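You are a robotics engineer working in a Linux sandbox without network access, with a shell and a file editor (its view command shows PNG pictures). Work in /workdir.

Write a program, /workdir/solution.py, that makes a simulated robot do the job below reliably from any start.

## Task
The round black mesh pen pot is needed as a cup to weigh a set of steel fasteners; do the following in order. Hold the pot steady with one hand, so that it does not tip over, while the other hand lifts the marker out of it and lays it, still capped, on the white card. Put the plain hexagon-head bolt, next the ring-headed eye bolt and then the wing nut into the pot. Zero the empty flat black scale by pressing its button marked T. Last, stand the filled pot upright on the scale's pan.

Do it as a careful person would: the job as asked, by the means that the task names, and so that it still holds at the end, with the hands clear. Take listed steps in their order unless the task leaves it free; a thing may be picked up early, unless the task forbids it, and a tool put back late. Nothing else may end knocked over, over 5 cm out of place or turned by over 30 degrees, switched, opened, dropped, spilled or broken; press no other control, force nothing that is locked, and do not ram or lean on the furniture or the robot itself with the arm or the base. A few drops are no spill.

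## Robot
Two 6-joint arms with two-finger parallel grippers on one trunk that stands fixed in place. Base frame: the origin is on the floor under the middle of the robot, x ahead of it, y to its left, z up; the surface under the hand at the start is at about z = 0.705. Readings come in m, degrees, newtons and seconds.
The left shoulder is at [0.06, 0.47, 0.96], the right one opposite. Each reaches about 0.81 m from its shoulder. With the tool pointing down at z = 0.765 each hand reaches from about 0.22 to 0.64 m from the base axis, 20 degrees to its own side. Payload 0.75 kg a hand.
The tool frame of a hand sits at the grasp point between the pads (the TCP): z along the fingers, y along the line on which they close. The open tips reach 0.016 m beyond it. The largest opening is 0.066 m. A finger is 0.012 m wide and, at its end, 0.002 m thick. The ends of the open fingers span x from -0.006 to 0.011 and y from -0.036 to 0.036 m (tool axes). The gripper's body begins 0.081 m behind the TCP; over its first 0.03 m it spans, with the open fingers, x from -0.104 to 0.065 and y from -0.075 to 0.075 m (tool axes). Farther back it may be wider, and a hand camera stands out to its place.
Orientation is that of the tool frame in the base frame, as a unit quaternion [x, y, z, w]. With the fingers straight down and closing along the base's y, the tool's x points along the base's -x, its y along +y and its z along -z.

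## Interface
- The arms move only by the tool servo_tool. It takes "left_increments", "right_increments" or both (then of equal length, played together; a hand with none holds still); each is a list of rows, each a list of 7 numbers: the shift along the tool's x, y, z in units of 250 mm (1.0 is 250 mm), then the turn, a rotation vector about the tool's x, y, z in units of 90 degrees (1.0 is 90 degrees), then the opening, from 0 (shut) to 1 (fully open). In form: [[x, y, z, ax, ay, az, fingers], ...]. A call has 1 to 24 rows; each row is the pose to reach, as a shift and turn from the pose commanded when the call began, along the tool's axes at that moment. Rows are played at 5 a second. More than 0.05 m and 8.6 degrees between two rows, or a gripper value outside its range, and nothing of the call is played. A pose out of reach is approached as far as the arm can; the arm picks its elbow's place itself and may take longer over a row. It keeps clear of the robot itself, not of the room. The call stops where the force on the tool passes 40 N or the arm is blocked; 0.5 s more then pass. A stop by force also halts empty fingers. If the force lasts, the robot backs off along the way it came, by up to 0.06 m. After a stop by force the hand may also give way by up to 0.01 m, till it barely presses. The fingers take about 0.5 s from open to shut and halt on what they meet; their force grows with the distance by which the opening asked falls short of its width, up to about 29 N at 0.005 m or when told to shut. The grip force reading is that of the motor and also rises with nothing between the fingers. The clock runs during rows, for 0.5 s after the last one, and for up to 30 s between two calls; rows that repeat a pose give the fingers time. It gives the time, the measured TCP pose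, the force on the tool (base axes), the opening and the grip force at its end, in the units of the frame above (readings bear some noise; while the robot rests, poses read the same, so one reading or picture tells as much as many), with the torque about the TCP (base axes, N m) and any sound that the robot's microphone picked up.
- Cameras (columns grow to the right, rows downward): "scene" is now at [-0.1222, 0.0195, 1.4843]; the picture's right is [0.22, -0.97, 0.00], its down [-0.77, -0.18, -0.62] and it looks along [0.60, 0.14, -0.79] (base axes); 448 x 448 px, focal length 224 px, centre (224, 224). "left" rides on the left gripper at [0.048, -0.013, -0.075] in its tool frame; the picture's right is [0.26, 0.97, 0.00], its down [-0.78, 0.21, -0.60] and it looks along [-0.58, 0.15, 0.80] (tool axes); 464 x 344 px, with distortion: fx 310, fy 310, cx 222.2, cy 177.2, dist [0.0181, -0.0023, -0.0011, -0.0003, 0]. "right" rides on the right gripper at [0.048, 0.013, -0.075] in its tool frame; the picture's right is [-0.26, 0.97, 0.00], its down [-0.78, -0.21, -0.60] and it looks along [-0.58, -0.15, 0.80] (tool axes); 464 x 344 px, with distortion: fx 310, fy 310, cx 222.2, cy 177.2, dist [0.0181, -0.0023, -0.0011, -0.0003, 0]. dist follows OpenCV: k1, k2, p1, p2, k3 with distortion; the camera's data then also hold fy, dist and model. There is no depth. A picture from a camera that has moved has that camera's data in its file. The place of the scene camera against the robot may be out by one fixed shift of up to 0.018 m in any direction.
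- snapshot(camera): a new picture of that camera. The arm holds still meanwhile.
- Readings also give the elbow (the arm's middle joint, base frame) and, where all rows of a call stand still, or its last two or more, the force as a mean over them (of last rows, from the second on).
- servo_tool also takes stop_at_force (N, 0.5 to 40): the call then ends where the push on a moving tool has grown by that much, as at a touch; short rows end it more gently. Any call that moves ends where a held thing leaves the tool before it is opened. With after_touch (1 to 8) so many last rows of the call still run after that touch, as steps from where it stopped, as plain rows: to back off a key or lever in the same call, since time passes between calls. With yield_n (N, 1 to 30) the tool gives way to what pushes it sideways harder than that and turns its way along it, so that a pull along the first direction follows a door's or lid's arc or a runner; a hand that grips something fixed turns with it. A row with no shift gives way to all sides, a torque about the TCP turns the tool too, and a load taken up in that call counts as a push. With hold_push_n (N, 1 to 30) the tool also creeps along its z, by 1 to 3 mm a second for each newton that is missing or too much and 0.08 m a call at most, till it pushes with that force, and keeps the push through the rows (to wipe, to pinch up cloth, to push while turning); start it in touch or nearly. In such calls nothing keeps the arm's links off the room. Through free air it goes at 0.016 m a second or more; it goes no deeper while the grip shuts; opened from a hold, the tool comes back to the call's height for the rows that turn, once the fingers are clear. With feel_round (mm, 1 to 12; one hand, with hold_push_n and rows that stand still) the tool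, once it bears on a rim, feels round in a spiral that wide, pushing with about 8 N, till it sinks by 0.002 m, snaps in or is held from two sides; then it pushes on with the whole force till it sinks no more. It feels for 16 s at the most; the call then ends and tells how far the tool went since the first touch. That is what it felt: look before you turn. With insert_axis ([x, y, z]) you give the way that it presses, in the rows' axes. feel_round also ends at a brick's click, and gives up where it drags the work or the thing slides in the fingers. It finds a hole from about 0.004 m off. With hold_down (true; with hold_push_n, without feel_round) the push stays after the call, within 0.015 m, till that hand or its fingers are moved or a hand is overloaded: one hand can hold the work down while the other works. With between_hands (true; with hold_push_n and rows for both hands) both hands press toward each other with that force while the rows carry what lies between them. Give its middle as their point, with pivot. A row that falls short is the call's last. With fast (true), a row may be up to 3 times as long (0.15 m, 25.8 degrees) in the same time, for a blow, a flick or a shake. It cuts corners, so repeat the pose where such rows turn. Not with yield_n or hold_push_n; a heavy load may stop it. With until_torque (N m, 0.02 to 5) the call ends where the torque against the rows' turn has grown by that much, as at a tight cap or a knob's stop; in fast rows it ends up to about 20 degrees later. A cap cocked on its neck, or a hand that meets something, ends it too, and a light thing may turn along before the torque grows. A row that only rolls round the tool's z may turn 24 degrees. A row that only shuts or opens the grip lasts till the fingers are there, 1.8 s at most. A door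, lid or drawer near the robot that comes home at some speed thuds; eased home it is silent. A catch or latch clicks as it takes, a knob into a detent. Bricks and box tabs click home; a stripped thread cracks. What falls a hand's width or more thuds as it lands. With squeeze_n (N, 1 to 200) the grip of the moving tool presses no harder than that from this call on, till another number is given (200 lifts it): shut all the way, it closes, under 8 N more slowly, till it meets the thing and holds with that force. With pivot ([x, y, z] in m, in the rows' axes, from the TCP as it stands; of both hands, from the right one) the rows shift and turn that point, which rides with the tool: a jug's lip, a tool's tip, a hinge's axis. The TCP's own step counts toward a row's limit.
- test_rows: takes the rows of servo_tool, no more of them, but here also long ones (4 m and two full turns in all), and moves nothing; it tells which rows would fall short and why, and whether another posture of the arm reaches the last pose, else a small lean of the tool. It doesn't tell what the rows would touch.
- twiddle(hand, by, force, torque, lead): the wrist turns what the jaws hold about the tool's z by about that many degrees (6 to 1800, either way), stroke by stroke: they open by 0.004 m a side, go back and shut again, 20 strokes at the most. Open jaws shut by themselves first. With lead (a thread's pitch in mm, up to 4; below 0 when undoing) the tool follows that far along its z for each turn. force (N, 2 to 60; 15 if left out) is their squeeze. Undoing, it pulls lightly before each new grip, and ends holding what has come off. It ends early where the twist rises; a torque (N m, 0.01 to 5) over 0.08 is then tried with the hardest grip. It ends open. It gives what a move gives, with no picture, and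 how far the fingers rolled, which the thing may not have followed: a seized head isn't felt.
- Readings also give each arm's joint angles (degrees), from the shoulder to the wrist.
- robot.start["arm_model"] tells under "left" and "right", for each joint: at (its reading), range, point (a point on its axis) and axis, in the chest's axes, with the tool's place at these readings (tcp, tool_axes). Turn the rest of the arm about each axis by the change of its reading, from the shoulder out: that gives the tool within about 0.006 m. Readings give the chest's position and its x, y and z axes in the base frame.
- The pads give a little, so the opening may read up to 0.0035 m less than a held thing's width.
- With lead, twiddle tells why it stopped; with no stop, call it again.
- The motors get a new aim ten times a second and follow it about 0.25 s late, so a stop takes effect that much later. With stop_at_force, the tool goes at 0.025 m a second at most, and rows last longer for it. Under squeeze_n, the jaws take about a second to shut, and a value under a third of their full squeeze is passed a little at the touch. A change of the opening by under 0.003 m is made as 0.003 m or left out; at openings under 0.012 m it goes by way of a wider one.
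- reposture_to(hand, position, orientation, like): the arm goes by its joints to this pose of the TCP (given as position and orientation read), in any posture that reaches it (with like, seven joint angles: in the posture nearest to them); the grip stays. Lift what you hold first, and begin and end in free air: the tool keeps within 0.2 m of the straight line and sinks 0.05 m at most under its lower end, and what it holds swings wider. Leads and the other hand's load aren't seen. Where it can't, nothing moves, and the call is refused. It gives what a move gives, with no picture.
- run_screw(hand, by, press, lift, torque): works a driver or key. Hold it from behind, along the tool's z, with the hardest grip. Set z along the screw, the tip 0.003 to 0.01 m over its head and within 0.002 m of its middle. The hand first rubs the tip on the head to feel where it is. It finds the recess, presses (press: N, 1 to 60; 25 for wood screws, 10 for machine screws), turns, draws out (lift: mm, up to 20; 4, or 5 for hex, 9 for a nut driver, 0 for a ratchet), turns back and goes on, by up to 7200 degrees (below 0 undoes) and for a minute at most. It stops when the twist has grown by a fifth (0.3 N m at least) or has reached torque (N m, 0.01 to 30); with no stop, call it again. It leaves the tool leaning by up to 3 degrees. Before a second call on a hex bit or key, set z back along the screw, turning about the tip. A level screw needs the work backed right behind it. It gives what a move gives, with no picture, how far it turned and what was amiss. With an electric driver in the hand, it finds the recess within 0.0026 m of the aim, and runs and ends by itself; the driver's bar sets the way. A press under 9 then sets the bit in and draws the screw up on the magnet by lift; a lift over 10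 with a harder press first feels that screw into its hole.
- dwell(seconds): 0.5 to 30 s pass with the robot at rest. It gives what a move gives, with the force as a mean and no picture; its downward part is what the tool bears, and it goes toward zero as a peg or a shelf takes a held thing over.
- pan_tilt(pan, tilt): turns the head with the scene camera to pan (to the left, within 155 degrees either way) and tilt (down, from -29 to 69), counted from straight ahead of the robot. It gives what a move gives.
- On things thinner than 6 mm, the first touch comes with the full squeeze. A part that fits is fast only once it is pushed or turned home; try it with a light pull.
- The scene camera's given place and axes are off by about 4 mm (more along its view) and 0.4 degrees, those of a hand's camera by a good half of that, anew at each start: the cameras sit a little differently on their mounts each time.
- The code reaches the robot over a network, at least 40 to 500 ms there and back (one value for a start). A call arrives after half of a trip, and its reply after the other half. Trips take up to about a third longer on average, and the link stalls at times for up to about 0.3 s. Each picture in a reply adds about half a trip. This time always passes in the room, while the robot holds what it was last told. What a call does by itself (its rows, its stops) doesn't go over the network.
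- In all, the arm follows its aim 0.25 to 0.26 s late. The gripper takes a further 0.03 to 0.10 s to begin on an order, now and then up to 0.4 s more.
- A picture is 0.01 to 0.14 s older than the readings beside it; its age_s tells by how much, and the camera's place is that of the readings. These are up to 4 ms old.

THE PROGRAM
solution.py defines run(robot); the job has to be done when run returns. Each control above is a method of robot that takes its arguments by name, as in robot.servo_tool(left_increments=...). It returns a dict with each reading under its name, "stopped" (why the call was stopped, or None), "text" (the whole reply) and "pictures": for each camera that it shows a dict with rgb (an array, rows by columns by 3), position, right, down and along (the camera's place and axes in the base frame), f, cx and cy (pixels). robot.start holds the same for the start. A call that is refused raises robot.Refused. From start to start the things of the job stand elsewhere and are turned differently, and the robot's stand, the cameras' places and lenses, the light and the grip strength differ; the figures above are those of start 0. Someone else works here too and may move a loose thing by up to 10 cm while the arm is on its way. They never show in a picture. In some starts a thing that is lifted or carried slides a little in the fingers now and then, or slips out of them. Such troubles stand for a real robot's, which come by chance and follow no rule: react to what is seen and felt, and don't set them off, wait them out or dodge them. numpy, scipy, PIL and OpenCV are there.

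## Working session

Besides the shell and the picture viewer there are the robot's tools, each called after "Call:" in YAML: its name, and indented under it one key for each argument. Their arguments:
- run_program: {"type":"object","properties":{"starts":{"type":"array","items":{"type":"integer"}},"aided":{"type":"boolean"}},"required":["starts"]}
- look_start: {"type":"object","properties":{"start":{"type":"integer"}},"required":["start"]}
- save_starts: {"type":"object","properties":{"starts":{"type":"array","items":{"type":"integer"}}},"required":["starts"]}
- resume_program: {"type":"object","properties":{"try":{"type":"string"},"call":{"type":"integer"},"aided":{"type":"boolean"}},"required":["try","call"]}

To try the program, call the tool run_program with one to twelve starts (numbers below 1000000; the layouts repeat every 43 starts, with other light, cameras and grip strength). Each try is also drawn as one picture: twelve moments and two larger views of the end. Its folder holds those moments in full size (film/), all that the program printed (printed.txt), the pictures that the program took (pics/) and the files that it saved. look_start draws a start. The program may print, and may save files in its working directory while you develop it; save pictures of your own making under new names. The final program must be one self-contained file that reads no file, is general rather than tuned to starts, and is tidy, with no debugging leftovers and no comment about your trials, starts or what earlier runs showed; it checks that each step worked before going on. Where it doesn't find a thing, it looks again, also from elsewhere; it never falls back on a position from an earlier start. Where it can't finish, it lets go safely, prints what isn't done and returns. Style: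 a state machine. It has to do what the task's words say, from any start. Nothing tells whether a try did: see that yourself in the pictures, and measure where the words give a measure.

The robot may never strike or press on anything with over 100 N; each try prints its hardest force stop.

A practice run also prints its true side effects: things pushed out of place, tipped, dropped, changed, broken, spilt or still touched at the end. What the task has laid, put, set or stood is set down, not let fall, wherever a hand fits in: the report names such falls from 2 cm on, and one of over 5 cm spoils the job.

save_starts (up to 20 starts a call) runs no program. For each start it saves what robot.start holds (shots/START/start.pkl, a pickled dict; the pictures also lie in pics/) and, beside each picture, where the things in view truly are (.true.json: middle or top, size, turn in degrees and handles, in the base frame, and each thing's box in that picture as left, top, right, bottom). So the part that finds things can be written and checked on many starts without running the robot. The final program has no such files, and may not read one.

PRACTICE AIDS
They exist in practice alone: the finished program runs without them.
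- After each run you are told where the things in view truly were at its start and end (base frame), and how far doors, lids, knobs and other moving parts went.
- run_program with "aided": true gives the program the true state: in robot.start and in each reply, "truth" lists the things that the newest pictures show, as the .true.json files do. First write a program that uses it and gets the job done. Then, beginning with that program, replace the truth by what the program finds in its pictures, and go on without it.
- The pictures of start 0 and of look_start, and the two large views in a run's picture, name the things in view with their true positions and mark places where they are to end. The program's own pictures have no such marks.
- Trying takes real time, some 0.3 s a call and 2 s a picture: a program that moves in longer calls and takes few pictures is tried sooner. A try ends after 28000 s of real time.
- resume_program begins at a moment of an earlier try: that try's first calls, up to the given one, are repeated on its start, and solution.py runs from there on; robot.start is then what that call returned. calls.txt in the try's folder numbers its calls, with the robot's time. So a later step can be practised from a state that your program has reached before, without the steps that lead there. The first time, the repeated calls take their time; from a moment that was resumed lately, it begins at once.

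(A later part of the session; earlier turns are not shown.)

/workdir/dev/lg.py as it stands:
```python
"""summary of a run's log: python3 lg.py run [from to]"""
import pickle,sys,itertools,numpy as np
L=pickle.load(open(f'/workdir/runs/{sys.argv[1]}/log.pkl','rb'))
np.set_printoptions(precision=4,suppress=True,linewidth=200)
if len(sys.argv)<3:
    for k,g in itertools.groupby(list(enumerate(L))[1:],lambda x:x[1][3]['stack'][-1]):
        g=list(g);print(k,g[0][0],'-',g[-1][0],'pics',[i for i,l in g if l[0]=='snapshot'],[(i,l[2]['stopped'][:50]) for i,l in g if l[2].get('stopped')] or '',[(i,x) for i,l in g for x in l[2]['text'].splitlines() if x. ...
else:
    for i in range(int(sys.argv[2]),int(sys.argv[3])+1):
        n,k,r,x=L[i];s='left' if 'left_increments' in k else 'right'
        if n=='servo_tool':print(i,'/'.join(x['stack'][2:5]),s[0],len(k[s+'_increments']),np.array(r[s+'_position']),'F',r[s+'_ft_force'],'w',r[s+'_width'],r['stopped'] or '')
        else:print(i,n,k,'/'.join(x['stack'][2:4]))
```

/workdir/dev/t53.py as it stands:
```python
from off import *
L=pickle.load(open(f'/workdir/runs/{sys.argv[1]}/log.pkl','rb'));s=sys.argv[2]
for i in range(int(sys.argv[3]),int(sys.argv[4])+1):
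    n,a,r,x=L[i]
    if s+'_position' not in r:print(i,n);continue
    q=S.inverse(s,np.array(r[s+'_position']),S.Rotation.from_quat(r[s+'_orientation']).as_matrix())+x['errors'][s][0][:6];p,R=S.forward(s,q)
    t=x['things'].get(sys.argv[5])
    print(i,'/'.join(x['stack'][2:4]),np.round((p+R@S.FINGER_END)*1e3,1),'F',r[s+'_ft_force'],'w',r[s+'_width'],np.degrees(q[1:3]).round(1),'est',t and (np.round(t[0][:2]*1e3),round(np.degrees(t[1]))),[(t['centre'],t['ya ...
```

Call:
run_program:
  starts: [354,330,2,25,8,5]
  aided: true

```text
start 354: the program ran to its end; ended at 485 s after 217 calls; force stops 0; side effects: none; picture: runs/032_start354/film.png
truly, at the start (base frame, m): pen pot middle [0.495, 0.071, 0.754], turned -45.0 degrees; marker middle [0.487, 0.063, 0.768], turned -135.0 degrees; test card middle [0.337, -0.015, 0.706], turned -133.0 degrees; bolt middle [0.376, -0.138, 0.714], turned 137.0 degrees; eye bolt middle [0.561, -0.157, 0.709], turned -67.0 degrees; wing nut middle [0.667, 0.157, 0.715], turned 78.0 degrees; parts scale tare button middle [0.289, 0.113, 0.724], slid to -0.0 (shut 0.0, open 0.002); parts scale pan top [0.324, 0.225, 0.723], turned -45.0 degrees; marker cap middle [0.473, 0.049, 0.816], turned -135.0 degrees; parts scale middle [0.311, 0.212, 0.714], turned -45.0 degrees
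truly, at the end (base frame, m): pen pot middle [0.495, 0.071, 0.754], turned -45.0 degrees; test card middle [0.337, -0.015, 0.706], turned -133.0 degrees; bolt middle [0.376, -0.138, 0.714], turned 137.0 degrees; eye bolt middle [0.561, -0.157, 0.709], turned -67.0 degrees; wing nut middle [0.714, 0.156, 0.715], turned 143.0 degrees; parts scale pan top [0.324, 0.225, 0.723], turned -45.0 degrees; laptop space key middle [0.355, 0.561, 0.738], slid to -0.0 (shut 0.0, open 0.002); laptop middle [0.385, 0.553, 0.725], turned -42.0 degrees; laptop lid middle [0.533, 0.671, 0.872], turned to 110.2 degrees (shut 0.0, open 110.0); parts scale middle [0.311, 0.212, 0.714], turned -45.0 degrees
truly, parts that move: parts scale tare button slides from 0 (shut) to 2 (open) mm: -0 at the start, -0 to -0 on the way, -0 at the end; laptop space key slides from 0 (shut) to 2 (open) mm: -0 at the start, -0 to -0 on the way, -0 at the end; laptop lid turns from 0 (shut) to 110 (open) degrees: 110.2 at the start, 110.2 to 110.2 on the way, 110.2 at the end; scanner power key slides from 0 (shut) to 2 (open) mm: -0 at the start, -0 to -0 on the way, -0 at the end; scanner scan key slides from 0 (shut) to 2 (open) mm: -0 at the start, -0 to -0 on the way, -0 at the end; battery latch turns from 0 (shut) to 90 (open) degrees: 0 at the start, 0 to 0 on the way, 0 at the end; laptop enter key slides from 0 (shut) to 2 (open) mm: -0 at the start, -0 to -0 on the way, -0 at the end; laptop power key slides from 0 (shut) to 2 (open) mm: -0 at the start, -0 to -0 on the way, -0 at the end
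wW c4 d0.680 a69 p22 r24 s10 q65 ok w2.0
wW c4 d0.695 a49 p22 r30 s0 q65 ok w2.0
wW c4 d0.703 a43 p33 r24 s10 q65 ok w2.0
wW c5 d0.712 a27 p33 r24 s0 q67 ok w2.0
wW c6 d0.717 a28 p44 r12 s10 q67 ok w2.0
wW c5 d0.717 a20 p44 r6 s10 q67 ok w2.0
calls 218 pics 32 cpu 36 moves 0

start 330: the program ran to its end; ended at 397 s after 188 calls; force stops 0; side effects: none; picture: runs/032_start330/film.png
truly, at the start (base frame, m): pen pot middle [0.5, 0.05, 0.754], turned -90.0 degrees; test card middle [0.299, -0.013, 0.706], turned -35.0 degrees; bolt middle [0.409, -0.201, 0.714], turned 1.0 degrees; eye bolt middle [0.433, -0.116, 0.709], turned -139.0 degrees; wing nut middle [0.674, 0.158, 0.715], turned 167.0 degrees; parts scale tare button middle [0.384, 0.225, 0.724], slid to -0.0 (shut 0.0, open 0.002); parts scale pan top [0.488, 0.28, 0.723], turned -90.0 degrees; marker cap middle [0.469, 0.05, 0.816], turned -180.0 degrees; parts scale middle [0.47, 0.28, 0.714], turned -90.0 degrees; scanner power key middle [0.548, -0.211, 0.775], slid to -0.0 (shut 0.0, open 0.002); scanner scan key middle [0.588, -0.211, 0.775], slid to -0.0 (shut 0.0, open 0.002)
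truly, at the end (base frame, m): pen pot middle [0.5, 0.05, 0.754], turned -90.0 degrees; test card middle [0.299, -0.013, 0.706], turned -35.0 degrees; bolt middle [0.409, -0.201, 0.714], turned 1.0 degrees; eye bolt middle [0.433, -0.116, 0.709], turned -139.0 degrees; wing nut middle [0.648, 0.187, 0.715], turned -165.0 degrees; parts scale pan top [0.488, 0.28, 0.723], turned -90.0 degrees; parts scale middle [0.47, 0.28, 0.714], turned -90.0 degrees
truly, parts that move: parts scale tare button slides from 0 (shut) to 2 (open) mm: -0 at the start, -0 to -0 on the way, -0 at the end; scanner power key slides from 0 (shut) to 2 (open) mm: -0 at the start, -0 to -0 on the way, -0 at the end; scanner scan key slides from 0 (shut) to 2 (open) mm: -0 at the start, -0 to -0 on the way, -0 at the end; laptop space key slides from 0 (shut) to 2 (open) mm: -0 at the start, -0 to -0 on the way, -0 at the end; laptop lid turns from 0 (shut) to 110 (open) degrees: 110.2 at the start, 110.2 to 110.2 on the way, 110.2 at the end; laptop enter key slides from 0 (shut) to 2 (open) mm: -0 at the start, -0 to -0 on the way, -0 at the end; laptop power key slides from 0 (shut) to 2 (open) mm: -0 at the start, -0 to -0 on the way, -0 at the end
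wW c4 d0.692 a19 p33 r6 s-10 q68 ok w1.8
wW c7 d0.695 a9 p44 r12 s-0 q65 ok w2.1
wW c5 d0.696 a15 p33 r12 s20 q67 ok w2.1
wW c5 d0.701 a31 p-33 r18 s10 q68 FAIL the wing nut is not seen in its place
wW c3 d0.647 a31 p-22 r12 s10 q60 ok w2.1
wW c3 d0.650 a42 p-22 r12 s0 q61 ok w1.8
calls 189 pics 32 cpu 32 moves 0

start 2: the program ran to its end; ended at 159 s after 56 calls; force stops 0; side effects: none; picture: runs/032_start2/film.png
truly, at the start (base frame, m): pen pot middle [0.5, -0.1, 0.754], turned -90.0 degrees; test card middle [0.276, -0.151, 0.706], turned 128.0 degrees; bolt middle [0.354, -0.318, 0.714], turned -115.0 degrees; eye bolt middle [0.536, -0.202, 0.709], turned -21.0 degrees; wing nut middle [0.674, -0.153, 0.715], turned 83.0 degrees; parts scale tare button middle [0.384, 0.075, 0.724], slid to -0.0 (shut 0.0, open 0.002); parts scale pan top [0.488, 0.13, 0.723], turned -90.0 degrees; marker cap middle [0.469, -0.1, 0.816], turned -180.0 degrees; scanner power key middle [0.548, -0.361, 0.775], slid to -0.0 (shut 0.0, open 0.002); parts scale middle [0.47, 0.13, 0.714], turned -90.0 degrees; scanner scan key middle [0.588, -0.361, 0.775], slid to -0.0 (shut 0.0, open 0.002)
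truly, at the end (base frame, m): pen pot middle [0.5, -0.1, 0.754], turned -90.0 degrees; marker middle [0.489, -0.1, 0.768], turned -180.0 degrees; test card middle [0.276, -0.151, 0.706], turned 128.0 degrees; bolt middle [0.354, -0.318, 0.714], turned -115.0 degrees; eye bolt middle [0.536, -0.202, 0.709], turned -21.0 degrees; wing nut middle [0.737, -0.185, 0.715], turned 79.0 degrees; parts scale tare button middle [0.384, 0.075, 0.724], slid to -0.0 (shut 0.0, open 0.002); parts scale pan top [0.488, 0.13, 0.723], turned -90.0 degrees; scanner power key middle [0.548, -0.361, 0.775], slid to -0.0 (shut 0.0, open 0.002); scanner scan key middle [0.588, -0.361, 0.775], slid to -0.0 (shut 0.0, open 0.002); marker cap middle [0.469, -0.1, 0.816], turned -180.0 degrees
truly, parts that move: parts scale tare button slides from 0 (shut) to 2 (open) mm: -0 at the start, -0 to -0 on the way, -0 at the end; scanner power key slides from 0 (shut) to 2 (open) mm: -0 at the start, -0 to -0 on the way, -0 at the end; scanner scan key slides from 0 (shut) to 2 (open) mm: -0 at the start, -0 to -0 on the way, -0 at the end; laptop space key slides from 0 (shut) to 2 (open) mm: -0 at the start, -0 to -0 on the way, -0 at the end; laptop lid turns from 0 (shut) to 110 (open) degrees: 110.2 at the start, 110.2 to 110.2 on the way, 110.2 at the end; laptop power key slides from 0 (shut) to 2 (open) mm: -0 at the start, -0 to -0 on the way, -0 at the end; laptop enter key slides from 0 (shut) to 2 (open) mm: -0 at the start, -0 to -0 on the way, -0 at the end
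wW c4 d0.687 a55 p-33 r24 s-10 q63 FAIL the wing nut is not seen in its place
 FAIL list index out of range
calls 57 pics 20 cpu 28 moves 0

start 25: the program ran to its end; ended at 436 s after 191 calls; force stops 0; side effects: none; picture: runs/032_start25/film.png
truly, at the start (base frame, m): pen pot middle [0.45, 0.05, 0.754], turned -90.0 degrees; marker middle [0.439, 0.05, 0.768], turned -180.0 degrees; test card middle [0.223, 0.089, 0.706], turned -66.0 degrees; eye bolt middle [0.401, -0.064, 0.709], turned 128.0 degrees; wing nut middle [0.688, 0.188, 0.715], turned -41.0 degrees; parts scale pan top [0.438, 0.28, 0.723], turned -90.0 degrees; marker cap middle [0.419, 0.05, 0.816], turned -180.0 degrees; scanner power key middle [0.498, -0.211, 0.775], slid to -0.0 (shut 0.0, open 0.002); parts scale middle [0.42, 0.28, 0.714], turned -90.0 degrees; scanner scan key middle [0.538, -0.211, 0.775], slid to -0.0 (shut 0.0, open 0.002); battery latch middle [0.705, -0.206, 0.811], turned to 0.0 degrees (shut 0.0, open 90.0); red scanner panel middle [0.62, -0.251, 0.755], turned -90.0 degrees
truly, at the end (base frame, m): pen pot middle [0.45, 0.05, 0.754], turned -90.0 degrees; test card middle [0.223, 0.089, 0.706], turned -66.0 degrees; eye bolt middle [0.401, -0.064, 0.709], turned 128.0 degrees; wing nut middle [0.726, 0.182, 0.715], turned -21.0 degrees; parts scale pan top [0.438, 0.28, 0.723], turned -90.0 degrees; parts scale middle [0.42, 0.28, 0.714], turned -90.0 degrees; scanner power key middle [0.498, -0.211, 0.775], slid to -0.0 (shut 0.0, open 0.002); lens shutter middle [0.607, -0.376, 0.742], slid to 0.0 (shut 0.0, open 0.034)
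truly, parts that move: scanner power key slides from 0 (shut) to 2 (open) mm: -0 at the start, -0 to -0 on the way, -0 at the end; scanner scan key slides from 0 (shut) to 2 (open) mm: -0 at the start, -0 to -0 on the way, -0 at the end; battery latch turns from 0 (shut) to 90 (open) degrees: 0 at the start, 0 to 0 on the way, 0 at the end; parts scale tare button slides from 0 (shut) to 2 (open) mm: -0 at the start, -0 to -0 on the way, -0 at the end; laptop space key slides from 0 (shut) to 2 (open) mm: -0 at the start, -0 to -0 on the way, -0 at the end; laptop lid turns from 0 (shut) to 110 (open) degrees: 110.2 at the start, 110.2 to 110.3 on the way, 110.3 at the end; laptop escape key slides from 0 (shut) to 2 (open) mm: -0 at the start, -0 to -0 on the way, -0 at the end; laptop enter key slides from 0 (shut) to 2 (open) mm: -0 at the start, -0 to -0 on the way, -0 at the end
wW c10 d0.689 a16 p33 r30 s10 q66 ok w2.0
wW c14 d0.699 a8 p22 r36 s-20 q68 ok w2.0
wW c18 d0.704 a8 p33 r30 s-10 q66 ok w2.0
wW c21 d0.712 a4 p33 r30 s-20 q67 ok w2.0
wW c24 d0.716 a16 p44 r30 s10 q68 ok w2.0
wW c39 d0.727 a7 p33 r36 s45 q68 FAIL the left hand met something over the wing nut
calls 192 pics 32 cpu 40 moves 0

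start 8: the program ran to its end; ended at 422 s after 188 calls; force stops 0; side effects: none; picture: runs/032_start8/film.png
truly, at the start (base frame, m): pen pot middle [0.45, 0.05, 0.754], turned -90.0 degrees; marker middle [0.439, 0.05, 0.768], turned -180.0 degrees; test card middle [0.243, 0.065, 0.706], turned 103.0 degrees; bolt middle [0.336, 0.069, 0.714], turned -63.0 degrees; eye bolt middle [0.37, -0.173, 0.709], turned -70.0 degrees; parts scale pan top [0.438, 0.28, 0.723], turned -90.0 degrees; marker cap middle [0.419, 0.05, 0.816], turned -180.0 degrees; parts scale middle [0.42, 0.28, 0.714], turned -90.0 degrees; scanner power key middle [0.498, -0.211, 0.775], slid to -0.0 (shut 0.0, open 0.002); scanner scan key middle [0.538, -0.211, 0.775], slid to -0.0 (shut 0.0, open 0.002); laptop space key middle [0.698, 0.495, 0.738], slid to -0.0 (shut 0.0, open 0.002); laptop enter key middle [0.742, 0.36, 0.738], slid to -0.0 (shut 0.0, open 0.002); laptop middle [0.714, 0.468, 0.725], turned -87.0 degrees
truly, at the end (base frame, m): pen pot middle [0.45, 0.05, 0.754], turned -90.0 degrees; test card middle [0.243, 0.065, 0.706], turned 103.0 degrees; bolt middle [0.336, 0.069, 0.714], turned -63.0 degrees; eye bolt middle [0.37, -0.173, 0.709], turned -70.0 degrees; wing nut middle [0.646, 0.209, 0.715], turned 14.0 degrees; parts scale pan top [0.438, 0.28, 0.723], turned -90.0 degrees; parts scale middle [0.42, 0.28, 0.714], turned -90.0 degrees; scanner power key middle [0.498, -0.211, 0.775], slid to -0.0 (shut 0.0, open 0.002); lens shutter middle [0.607, -0.376, 0.742], slid to 0.0 (shut 0.0, open 0.034)
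truly, parts that move: scanner power key slides from 0 (shut) to 2 (open) mm: -0 at the start, -0 to -0 on the way, -0 at the end; scanner scan key slides from 0 (shut) to 2 (open) mm: -0 at the start, -0 to -0 on the way, -0 at the end; laptop space key slides from 0 (shut) to 2 (open) mm: -0 at the start, -0 to -0 on the way, -0 at the end; laptop enter key slides from 0 (shut) to 2 (open) mm: -0 at the start, -0 to -0 on the way, -0 at the end; parts scale tare button slides from 0 (shut) to 2 (open) mm: -0 at the start, -0 to -0 on the way, -0 at the end; battery latch turns from 0 (shut) to 90 (open) degrees: 0 at the start, 0 to 0 on the way, 0 at the end; laptop lid turns from 0 (shut) to 110 (open) degrees: 110.2 at the start, 110.2 to 110.3 on the way, 110.3 at the end; laptop power key slides from 0 (shut) to 2 (open) mm: -0 at the start, -0 to -0 on the way, -0 at the end
wW c8 d0.690 a36 p-33 r6 s-10 q67 FAIL the wing nut is not seen in its place
wW c4 d0.641 a37 p-22 r0 s0 q64 ok w1.8
wW c4 d0.641 a34 p-33 r0 s0 q60 ok w1.8
wW c4 d0.642 a32 p-33 r6 s-0 q62 ok w1.8
wW c5 d0.643 a28 p-22 r6 s0 q66 ok w1.8
wW c5 d0.647 a28 p-33 r0 s10 q62 ok w1.8
calls 189 pics 35 cpu 37 moves 0

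start 5: the program ran to its end; ended at 320 s after 123 calls; force stops 0; side effects: none; picture: runs/032_start5/film.png
truly, at the start (base frame, m): pen pot middle [0.45, -0.05, 0.754], turned -90.0 degrees; marker middle [0.439, -0.05, 0.768], turned -180.0 degrees; test card middle [0.258, 0.015, 0.706], turned -90.0 degrees; bolt middle [0.272, -0.291, 0.714], turned -174.0 degrees; eye bolt middle [0.428, -0.15, 0.709], turned 19.0 degrees; wing nut middle [0.619, -0.105, 0.715], turned -55.0 degrees; parts scale tare button middle [0.334, 0.125, 0.724], slid to -0.0 (shut 0.0, open 0.002); parts scale pan top [0.438, 0.18, 0.723], turned -90.0 degrees; marker cap middle [0.419, -0.05, 0.816], turned -180.0 degrees; scanner power key middle [0.498, -0.311, 0.775], slid to -0.0 (shut 0.0, open 0.002); parts scale middle [0.42, 0.18, 0.714], turned -90.0 degrees; scanner scan key middle [0.538, -0.311, 0.775], slid to -0.0 (shut 0.0, open 0.002)
truly, at the end (base frame, m): pen pot middle [0.45, -0.05, 0.754], turned -90.0 degrees; marker middle [0.439, -0.05, 0.768], turned -180.0 degrees; test card middle [0.258, 0.015, 0.706], turned -90.0 degrees; bolt middle [0.272, -0.291, 0.714], turned -174.0 degrees; eye bolt middle [0.428, -0.15, 0.709], turned 19.0 degrees; wing nut middle [0.666, -0.029, 0.715], turned -4.0 degrees; parts scale tare button middle [0.334, 0.125, 0.724], slid to -0.0 (shut 0.0, open 0.002); parts scale pan top [0.438, 0.18, 0.723], turned -90.0 degrees; lens shutter middle [0.607, -0.476, 0.742], slid to 0.0 (shut 0.0, open 0.034); parts scale middle [0.42, 0.18, 0.714], turned -90.0 degrees; red scanner panel middle [0.62, -0.351, 0.755], turned -90.0 degrees
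truly, parts that move: parts scale tare button slides from 0 (shut) to 2 (open) mm: -0 at the start, -0 to -0 on the way, -0 at the end; scanner power key slides from 0 (shut) to 2 (open) mm: -0 at the start, -0 to -0 on the way, -0 at the end; scanner scan key slides from 0 (shut) to 2 (open) mm: -0 at the start, -0 to -0 on the way, -0 at the end; laptop space key slides from 0 (shut) to 2 (open) mm: -0 at the start, -0 to -0 on the way, -0 at the end; battery latch turns from 0 (shut) to 90 (open) degrees: 0 at the start, 0 to 0 on the way, 0 at the end; laptop lid turns from 0 (shut) to 110 (open) degrees: 110.2 at the start, 110.2 to 110.2 on the way, 110.2 at the end; lens shutter slides from 0 (shut) to 34 (open) mm: 0 at the start, 0 to 0 on the way, 0 at the end
wW c4 d0.663 a89 p11 r30 s10 q62 ok w1.9
wW c4 d0.668 a60 p33 r18 s20 q61 ok w1.9
wH c2 d0.679 a32 p-33 r6 s15 q66 FAIL the right hand did not get hold of the wing nut
 FAIL list index out of range
calls 124 pics 29 cpu 37 moves 0
```

```bash
cd /workdir/runs; for b in 021 024 025 028 030; do grep -H "" ${b}_*/printed.txt | grep -v "calls \|The job is done" | sed 's/printed.txt://' ; done | cut -c1-170
```

```text
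021_start217/TAKE_MARKER: the marker is not where it was
021_start217/TAKE_MARKER: the left hand did not get hold of the marker
021_start217/TAKE_MARKER: the left hand has no way to take the marker beside the other hand
021_start219/PICK_FASTENER: the left arm has stopped: stopped in row 1 (left hand): the force on the tool passed its limit at 40 N (the readings are from after the stop);
021_start219/PICK_FASTENER: neither hand can bring the wing nut to the pot
021_start219/PICK_FASTENER: neither hand can bring the wing nut to the pot
021_start219/PICK_FASTENER: neither hand can bring the wing nut to the pot
021_start219/PICK_FASTENER: neither hand can bring the wing nut to the pot
021_start219/PICK_FASTENER: neither hand can bring the wing nut to the pot
021_start219/PICK_FASTENER: neither hand can bring the wing nut to the pot
021_start219/PICK_FASTENER: neither hand can bring the wing nut to the pot
021_start219/PICK_FASTENER: neither hand can bring the wing nut to the pot
021_start219/Not done: the wing nut is not in the pot; the scale is not zeroed; the pot is not on the scale
021_start220/PICK_FASTENER: the right arm has stopped: stopped in row 1 (right hand): the force on the tool passed its limit at 40 N (the readings are from after the stop
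021_start220/CHECK_FASTENER: the wing nut lies beside the pot
021_start220/FIND_FASTENER: the wing nut cannot be found
021_start220/FIND_FASTENER: the wing nut cannot be found
021_start220/FIND_FASTENER: the wing nut cannot be found
021_start220/FIND_FASTENER: the wing nut cannot be found
021_start220/FIND_FASTENER: the wing nut cannot be found
021_start220/FIND_FASTENER: the wing nut cannot be found
021_start220/FIND_FASTENER: the wing nut cannot be found
021_start220/FIND_FASTENER: the wing nut cannot be found
021_start220/Not done: the wing nut is not in the pot; the scale is not zeroed; the pot is not on the scale
021_start221/INSERT_FASTENER: the pot is not seen in its place
021_start223/PICK_FASTENER: the bolt is not seen in its place
021_start223/PICK_FASTENER: the right arm has stopped: stopped in row 7 (right hand): the held thing left the tool; the commanded pose is now the measured one
021_start224/INSERT_FASTENER: the pot is not seen in its place
024_start301/PICK_FASTENER: the eye bolt is not seen in its place
024_start302/PICK_FASTENER: the eye bolt is not seen in its place
024_start303/ZERO_SCALE: the button did not click
024_start304/WEIGH_POT: the left arm has stopped: stopped in row 4 (left hand): the held thing left the tool; the commanded pose is now the measured one
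024_start310/INSERT_FASTENER: the pot is not seen in its place
024_start312/PICK_FASTENER: the left hand did not get hold of the wing nut
025_start313/INSERT_FASTENER: the pot is not seen in its place
025_start313/PICK_FASTENER: the right arm has stopped: stopped in row 5 (right hand): the held thing left the tool; the commanded pose is now the measured one
025_start316/PICK_FASTENER: the bolt is not seen in its place
025_start317/PICK_FASTENER: the eye bolt is not seen in its place
025_start319/PICK_FASTENER: the eye bolt is not seen in its place
025_start319/PICK_FASTENER: the right hand did not get hold of the eye bolt
025_start319/PICK_FASTENER: the right arm has stopped: stopped in row 5 (right hand): the force on the tool passed its limit at 40 N (the readings are from after the stop
025_start319/PICK_FASTENER: the right hand did not get hold of the eye bolt
025_start319/PICK_FASTENER: the right arm has stopped: stopped in row 3 (right hand): the force on the tool passed its limit at 40 N (the readings are from after the stop
025_start319/PICK_FASTENER: the right arm has stopped: stopped in row 3 (right hand): the force on the tool passed its limit at 40 N (the readings are from after the stop
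025_start319/PICK_FASTENER: the right hand met something over the eye bolt
025_start319/PICK_FASTENER: the right hand met something over the eye bolt
025_start319/PICK_FASTENER: the right arm has stopped: stopped in row 3 (right hand): the force on the tool passed its limit at 40 N (the readings are from after the stop
025_start319/Not done: the eye bolt is not in the pot; the wing nut is not in the pot; the scale is not zeroed; the pot is not on the scale
025_start321/INSERT_FASTENER: the right arm has stopped: stopped in row 4 (right hand): the held thing left the tool; the commanded pose is now the measured one
025_start321/MOVE_POT: the left arm has stopped: stopped in row 16 (left hand): the held thing left the tool; the commanded pose is now the measured one
025_start321/PICK_FASTENER: the right arm has stopped: stopped in row 8 (right hand): the held thing left the tool; the commanded pose is now the measured one
025_start322/PICK_FASTENER: the bolt is not seen in its place
025_start324/PICK_FASTENER: the bolt is not seen in its place
028_start326/INSERT_FASTENER: the pot is not seen in its place
028_start327/INSERT_FASTENER: the pot is not seen in its place
028_start330/PICK_FASTENER: the left arm has stopped: stopped in row 4 (left hand): the held thing left the tool; the commanded pose is now the measured one
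028_start330/PICK_FASTENER: neither hand can bring the wing nut to the pot
028_start330/PICK_FASTENER: neither hand can bring the wing nut to the pot
028_start330/PICK_FASTENER: neither hand can bring the wing nut to the pot
028_start330/PICK_FASTENER: neither hand can bring the wing nut to the pot
028_start330/PICK_FASTENER: neither hand can bring the wing nut to the pot
028_start330/PICK_FASTENER: neither hand can bring the wing nut to the pot
028_start330/PICK_FASTENER: neither hand can bring the wing nut to the pot
028_start330/PICK_FASTENER: neither hand can bring the wing nut to the pot
028_start330/Not done: the wing nut is not in the pot; the scale is not zeroed; the pot is not on the scale
028_start332/INSERT_FASTENER: the pot is not seen in its place
028_start335/TAKE_MARKER: the left hand has no way to take the marker beside the other hand
028_start335/INSERT_FASTENER: the right arm has stopped: stopped in row 8 (right hand): the held thing left the tool; the commanded pose is now the measured one
028_start335/INSERT_FASTENER: the pot is not seen in its place
030_start338/PICK_FASTENER: the bolt is not seen in its place
030_start339/PICK_FASTENER: the right arm has stopped: stopped in row 6 (right hand): the held thing left the tool; the commanded pose is now the measured one
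030_start339/PICK_FASTENER: the left arm has stopped: stopped in row 4 (left hand): the force on the tool passed its limit at 40 N (the readings are from after the stop);
030_start339/PICK_FASTENER: the right arm has stopped: stopped in row 7 (right hand): the held thing left the tool; the commanded pose is now the measured one
030_start339/INSERT_FASTENER: the pot is not seen in its place
030_start339/WEIGH_POT: the left arm has stopped: stopped in row 8 (left hand): the held thing left the tool; the commanded pose is now the measured one
030_start341/LAY_MARKER: the card is not seen in its place
030_start342/PICK_FASTENER: the right arm has stopped: stopped in row 6 (right hand): the held thing left the tool; the commanded pose is now the measured one
030_start352/PICK_FASTENER: the bolt is not seen in its place
030_start352/INSERT_FASTENER: the pot is not seen in its place
030_start354/CHECK_MARKER: the marker is not seen on the card
030_start354/PICK_FASTENER: the left hand did not get hold of the wing nut
030_start354/PICK_FASTENER: neither hand can bring the wing nut to the pot
030_start354/PICK_FASTENER: neither hand can bring the wing nut to the pot
030_start354/PICK_FASTENER: neither hand can bring the wing nut to the pot
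030_start354/PICK_FASTENER: neither hand can bring the wing nut to the pot
030_start354/PICK_FASTENER: neither hand can bring the wing nut to the pot
030_start354/PICK_FASTENER: neither hand can bring the wing nut to the pot
030_start354/PICK_FASTENER: neither hand can bring the wing nut to the pot
030_start354/PICK_FASTENER: neither hand can bring the wing nut to the pot
030_start354/Not done: the wing nut is not in the pot; the scale is not zeroed; the pot is not on the scale
030_start369/INSERT_FASTENER: the right arm has stopped: stopped in row 13 (right hand): the held thing left the tool; the commanded pose is now the measured one
030_start369/PICK_FASTENER: the wing nut is not seen in its place
```

```bash
cd /workdir/dev; cat t51.py; python3 t51.py 021 024 025 028 030 2>&1 | tail -80
```

```text
"""wing nut grips: geometry of the fingertips against the (estimated) hub when they shut"""
from off import *
D=S.DEG
rows=[]
for d in sum([sorted(glob.glob('/workdir/runs/%s_*'%b)) for b in sys.argv[1:]],[]):
    try:L=pickle.load(open(d+'/log.pkl','rb'))
    except Exception:continue
    prev=False;T={}
    for i,(n,k,r,x) in enumerate(L):
        now=bool(x and 'grip' in x['stack'] and 'pick' in x['stack'])
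        if now and not prev and x['step'][0]=='wing nut' and 'wing nut' in x['things']:
            s='left' if 'left_increments' in k else 'right';name='wing nut'
            def pose(r):
                q=S.inverse(s,np.array(r[s+'_position']),S.Rotation.from_quat(r[s+'_orientation']).as_matrix())+x['errors'][s][0][:6];return (*S.forward(s,q),q)
            p,yaw,_=x['things'][name];r0=L[i-1][2];tp,R,q=pose(r0);tp1,R1,q1=pose(r)
            if name in T:p=np.r_[T[name]['centre'][:2],.705];yaw=np.radians(T[name]['yaw'])
            rad=S.unit((p-S.SHOULDER[s])*(1,1,0));al=S.unit(np.cross(R[:,1],S.UP));al*=np.sign(al@R[:,2]) or 1
            sk=(np.degrees(np.arctan2(np.cross(S.heading(yaw),al)[2],al@S.heading(yaw)))+90)%180-90
            ends=S.place(tp,R,S.finger_corners(r0[s+'_width'])[:,0].reshape(-1,3)).reshape(2,4,3)-p
            e=tp+R@S.FINGER_END-p
            j=i
            while j+1<len(L) and 'pick' in L[j+1][3]['stack']:j+=1
            ws=[round(1e3*L[m][2][s+'_width'],1) for m in range(i,j+1)]
            dd=S.level_distance(p,S.SHOULDER[s])
            rows.append((dd,'%s %3d %s d %.3f pitch %2.0f roll %2.0f skew %3.0f | end along %5.1f side %5.1f low %s  q2 %.1f/%.1f moved %s w %s %s'%(d[-12:],i,s[0],dd,np.degrees(np.arcsin(R[:,2]@al)),np.degrees(np.arcsin(abs(R[2,1]))),sk,1e3*e@al,1e3*e@S.unit(R[:,1]*(1,1,0))*np.sign(R[2,1]),np.round(1e3*np.sort(ends[...,2].min(1)),1),r0[s+'_joint angles'][1],np.degrees(q[1]),np.round(1e3*np.array([(tp1-tp)@al,(tp1-tp)[2]]),1),ws,'MISS' if min(ws)<1 else '')))
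        for t in r.get('truth',[]):T[t['name']]=t
        prev=now
print(len(rows))
for _,t in sorted(rows):
    if _>.63 or 'MISS' in t:print(t)
48
024_start312 204 l d 0.587 pitch 11 roll  6 skew -15 | end along   2.9 side   1.7 low [6.2 9.7]  q2 56.6/56.9 moved [0.6 0.9] w [0.0, 30.0] MISS
030_start369 188 l d 0.630 pitch 33 roll  6 skew  45 | end along   2.5 side   0.3 low [0.7 4.1]  q2 59.6/59.5 moved [ 0.8 -0.6] w [13.2, 13.2] 
030_start343 172 l d 0.632 pitch 22 roll 12 skew -10 | end along  -9.5 side   5.5 low [-0.5  2.3]  q2 59.8/60.0 moved [0.2 0.1] w [1.7, 1.7] 
025_start323 180 l d 0.634 pitch 22 roll 18 skew -30 | end along  -1.0 side   0.4 low [0.  6.7]  q2 58.0/58.1 moved [-0.4  1.2] w [11.8, 11.5] 
028_start334 202 l d 0.635 pitch 22 roll 12 skew  15 | end along  -0.7 side  -0.4 low [1.4 6.1]  q2 59.7/59.4 moved [0.6 0.5] w [12.0, 11.6, 11.6] 
024_start307 159 l d 0.643 pitch 33 roll  0 skew -30 | end along   3.2 side   0.7 low [1.8 1.8]  q2 60.3/60.2 moved [-0.5 -0.2] w [13.3, 13.3] 
025_start317 180 r d 0.643 pitch 33 roll 12 skew  -0 | end along   2.9 side   3.2 low [2.2 6.9]  q2 64.9/64.2 moved [ 0.2 -0.2] w [11.9, 11.6] 
024_start310 190 r d 0.645 pitch 33 roll  6 skew -15 | end along   1.6 side   0.4 low [1.2 4.7]  q2 60.2/60.3 moved [ 0.2 -0.4] w [11.7, 11.7] 
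028_start328 190 l d 0.648 pitch 33 roll  0 skew  -0 | end along   0.2 side  -0.4 low [-1.  -0.9]  q2 59.0/59.2 moved [-0.1 -0.1] w [11.9, 11.9] 
025_start324 161 r d 0.652 pitch 33 roll  6 skew   0 | end along   2.3 side  -0.6 low [0.6 3.9]  q2 63.4/63.3 moved [ 0.2 -0.2] w [11.6, 11.6] 
030_start341 188 l d 0.654 pitch 22 roll 18 skew   0 | end along -10.5 side   4.0 low [-2.2  1.8]  q2 60.4/60.8 moved [0.3 0.6] w [2.1, 2.1] 
025_start313 220 r d 0.656 pitch 33 roll  6 skew  30 | end along   8.6 side  -3.8 low [2.5 5.8]  q2 62.6/62.2 moved [0.1 0. ] w [12.0, 11.4] 
028_start325 151 r d 0.662 pitch 33 roll 18 skew -45 | end along   5.5 side   5.2 low [ 3.1 10. ]  q2 62.0/61.5 moved [0.3 0.5] w [13.7, 11.5] 
024_start306 161 r d 0.664 pitch 33 roll 18 skew  46 | end along   1.8 side   2.0 low [0.7 7.4]  q2 62.0/62.1 moved [0.5 2.3] w [1.9, 1.9] 
028_start335 232 l d 0.670 pitch 33 roll  6 skew  15 | end along   2.4 side   2.1 low [-2.8  0.7]  q2 65.6/66.3 moved [ 1.  -0.7] w [11.7, 11.7] 
024_start311 170 l d 0.679 pitch 33 roll 18 skew  30 | end along   0.3 side   2.6 low [-0.9  5.9]  q2 65.3/65.2 moved [0.4 0.6] w [2.0, 2.0] 
030_start354 215 l d 0.680 pitch 22 roll 24 skew  21 | end along  -6.9 side  11.5 low [-0.5  5. ]  q2 66.9/66.7 moved [-0.3 -2.5] w [0.0, 9.6] MISS
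030_start346 159 r d 0.687 pitch 33 roll 12 skew -30 | end along   3.5 side   0.5 low [2.9 7.4]  q2 67.4/67.3 moved [ 1.8 -0.2] w [11.4, 11.4, 11.4] 
024_start303 158 r d 0.687 pitch 33 roll 18 skew -30 | end along   4.6 side   0.8 low [2.1 8.7]  q2 65.9/66.0 moved [-0.6  0.5] w [12.4, 11.8] 
030_start352 191 l d 0.689 pitch 44 roll 24 skew  20 | end along  -6.5 side  -1.7 low [0.7 5.8]  q2 67.7/67.6 moved [1.2 1.4] w [1.8, 1.8] 
028_start326 182 l d 0.690 pitch 44 roll 12 skew  45 | end along  -0.6 side  -2.6 low [0.3 4.8]  q2 64.8/64.8 moved [-0.1 -1.6] w [1.8, 1.8] 
024_start309 175 l d 0.691 pitch 33 roll 36 skew  30 | end along  -7.9 side  -1.3 low [ 1.1 13.8]  q2 64.7/64.6 moved [ 0.7 -0.5] w [1.9, 1.9] 
028_start330 165 l d 0.693 pitch 33 roll 24 skew  30 | end along   0.8 side   3.2 low [ 1. 10.]  q2 65.9/66.3 moved [1.6 0.7] w [0.0, 18.9] MISS
030_start373 157 l d 0.694 pitch 33 roll  6 skew  -0 | end along  -6.4 side   1.4 low [1.5 4.6]  q2 67.1/67.7 moved [ 0.3 -0.7] w [11.6, 11.6] 
```

```bash
cd /workdir/dev; python3 t51.py 032 | grep "start5 "; python3 lg.py 032_start5 | tail -32; cat pics.py | head -30
```

```text
s/032_start5  50 r d 0.668 pitch 11 roll 30 skew   9 | end along  -7.5 side  -3.9 low [ 1.3 15.7]  q2 61.9/61.7 moved [0.1 0.6] w [2.2, 2.2, 6.4, 1.9, 1.9] 
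s/032_start5  77 r d 0.672 pitch 33 roll 18 skew  21 | end along -10.5 side   0.4 low [ 1.3 10.2]  q2 61.2/61.1 moved [ 0.6 -0.7] w [2.6, 1.9, 1.9] 
s/032_start5 107 r d 0.749 pitch 33 roll  6 skew  19 | end along -49.3 side -64.3 low [1.4 4.9]  q2 66.0/65.9 moved [-0.3 -1.6] w [0.0, 29.4] MISS
_wing 1 - 123 pics [4, 6, 9, 13, 16, 18, 21, 23, 27, 30, 32, 35, 37, 39, 42, 44, 48, 69, 71, 74, 95, 98, 101, 112, 114, 116, 118, 120, 122]  
"""contact sheet of logged pictures with the program's belief drawn in: pics.py run ncols scale i i i ..."""
from off import *
def views(run):
    L=pickle.load(open(f'/workdir/runs/{run}/log.pkl','rb'));b=S.Body(FakeRobot(L[0][2]));T={};out={}
    for i,(n,k,r,x) in enumerate(L):
        for t in r.get('truth',[]):T[t['name']]=t
        b.readings.update(r)
        if n=='snapshot':
            for c,v in b.cameras.items():v.errors,v.calibrated=L[-1][3]['errors'][c]
            for s,a in b.arms.items():a.held,a.load=x['arms'][s]
            v=S.View(b.cameras[k['camera']],r['pictures'][k['camera']],b.arms);v.i=i;v.T=dict(T);v.x=x;v.stack=x['stack']
            v.things={n:S.Thing(n,t[0],t[1],t[2],t[0][2]) for n,t in x['things'].items()};v.marker=x['marker'] and S.Marker(*x['marker'])
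            v.arms={s:(a.pose,a.width,a.held,a.load) for s,a in b.arms.items()};out[i]=v
    return out
def paint(v,gamma=.7,marks=True):
    im=((v.rgb/255.)**gamma*255).astype(np.uint8)[...,::-1].copy()
    def dots(P,col):
        p,R=v.pose()
        for u in v.project(P[(P-p)@R[:,2]>.01]):
            if np.abs(u).max()<999:cv2.circle(im,tuple(np.round(u*4).astype(int)),3,col,-1,cv2.LINE_AA,2)
    if marks:
        for n,t in v.things.items():
            dots(S.place(t.p,t.axes,np.vstack(S.SHAPES[n] if n in S.SHAPES else [o['points'] for o in S.OUTLINES[n]])),(0,0,255))
        if v.marker:dots(v.marker.corners(),(0,255,0))
        for pose,w,h,load in v.arms.values():
            if len(load):dots(S.place(*pose,load),(255,128,0))
    if im.shape[0]!=344:im=im[50:394];im=np.pad(im,((0,0),(8,8),(0,0)))
    cv2.putText(im,'%d %s %s'%(v.i,v.camera.name[0],v.stack[-1]),(5,16),0,.55,(0,255,255),1,cv2.LINE_AA)
    return im
def sheet(ims,n,k,f='/workdir/dev/s.png'):
```

```bash
cd /workdir/dev; python3 pics.py 032_start5 2 1.4 95 98 101 112; python3 t53.py 032_start5 right 94 112 "wing nut"
```

```text
94 route/go [583.9 -93.3 885.4] F [9.0, 5.5, -6.7] w 0.0659 [41.2 63.7] est None [([0.635, -0.1, 0.715], -5.0, 0)] 
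95 snapshot
96 route/go [ 616.  -135.3  852.1] F [-20.2, -11.6, 3.0] w 0.0659 [45.7 61.2] est None [([0.635, -0.1, 0.715], -5.0, 0)] 
97 route/go [ 638.1 -155.1  834.9] F [-12.6, -6.8, 2.5] w 0.0659 [48.6 59.5] est None [([0.635, -0.1, 0.715], -5.0, 0)] 
98 snapshot
99 route/go [ 634.3 -105.6  796.9] F [-18.9, -12.2, 3.8] w 0.0301 [55.9 53.8] est (array([ 633., -106.]), 0) [([0.635, -0.1, 0.715], -5.0, 0)] 
100 approach/pick [ 632.7 -104.7  743.5] F [-20.6, -14.3, 7.0] w 0.0301 [61.5 53.3] est (array([ 633., -106.]), 0) [([0.666, -0.029, 0.715], -4.0, 0)] 
101 snapshot
102 lower/reach_down [ 633.4 -105.8  717.6] F [-21.4, -14.4, 8.4] w 0.0301 [64.7 52.1] est (array([ 633., -106.]), 0) [([0.666, -0.029, 0.715], -4.0, 0)] 
103 lower/reach_down [ 633.3 -104.9  714.4] F [-22.2, -15.5, 7.4] w 0.0301 [65.2 51.7] est (array([ 633., -106.]), 0) [([0.666, -0.029, 0.715], -4.0, 0)] 
104 lower/reach_down [ 633.4 -104.6  711.3] F [-16.9, -11.1, 8.5] w 0.0301 [65.6 51.6] est (array([ 633., -106.]), 0) [([0.666, -0.029, 0.715], -4.0, 0)] 
105 lower/reach_down [ 634.5 -104.   711.3] F [-16.4, -10.5, 10.2] w 0.0301 [65.7 51.6] est (array([ 633., -106.]), 0) [([0.666, -0.029, 0.715], -4.0, 0)] 
106 reach_down/pick [ 635.  -103.8  711.3] F [-23.9, -16.5, 9.2] w 0.0301 [65.9 51.1] est (array([ 633., -106.]), 0) [([0.666, -0.029, 0.715], -4.0, 0)] 
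107 grip/pick [ 634.8 -104.1  709.7] F [-16.3, -11.4, 6.3] w 0.0 [66.  51.1] est (array([ 633., -106.]), 0) [([0.666, -0.029, 0.715], -4.0, 0)] 
108 grip/pick [631.6 -96.4 711.5] F [-18.3, -9.8, 7.6] w 0.0294 [66.  50.8] est (array([ 633., -106.]), 0) [([0.666, -0.029, 0.715], -4.0, 0)] 
109 rise/recover [ 635.4 -115.   773.9] F [13.9, 10.1, -9.2] w 0.0301 [57.9 54. ] est (array([ 633., -106.]), 0) [([0.666, -0.029, 0.715], -4.0, 0)] 
110 rise/recover [ 634.8 -110.7  784. ] F [17.4, 11.8, -7.4] w 0.0301 [57.  53.8] est (array([ 633., -106.]), 0) [([0.666, -0.029, 0.715], -4.0, 0)] 
111 route/go [614.3 -91.4 775.6] F [23.6, 15.8, -9.2] w 0.0659 [56.3 56.8] est None [([0.666, -0.029, 0.715], -4.0, 0)] 
112 snapshot
```

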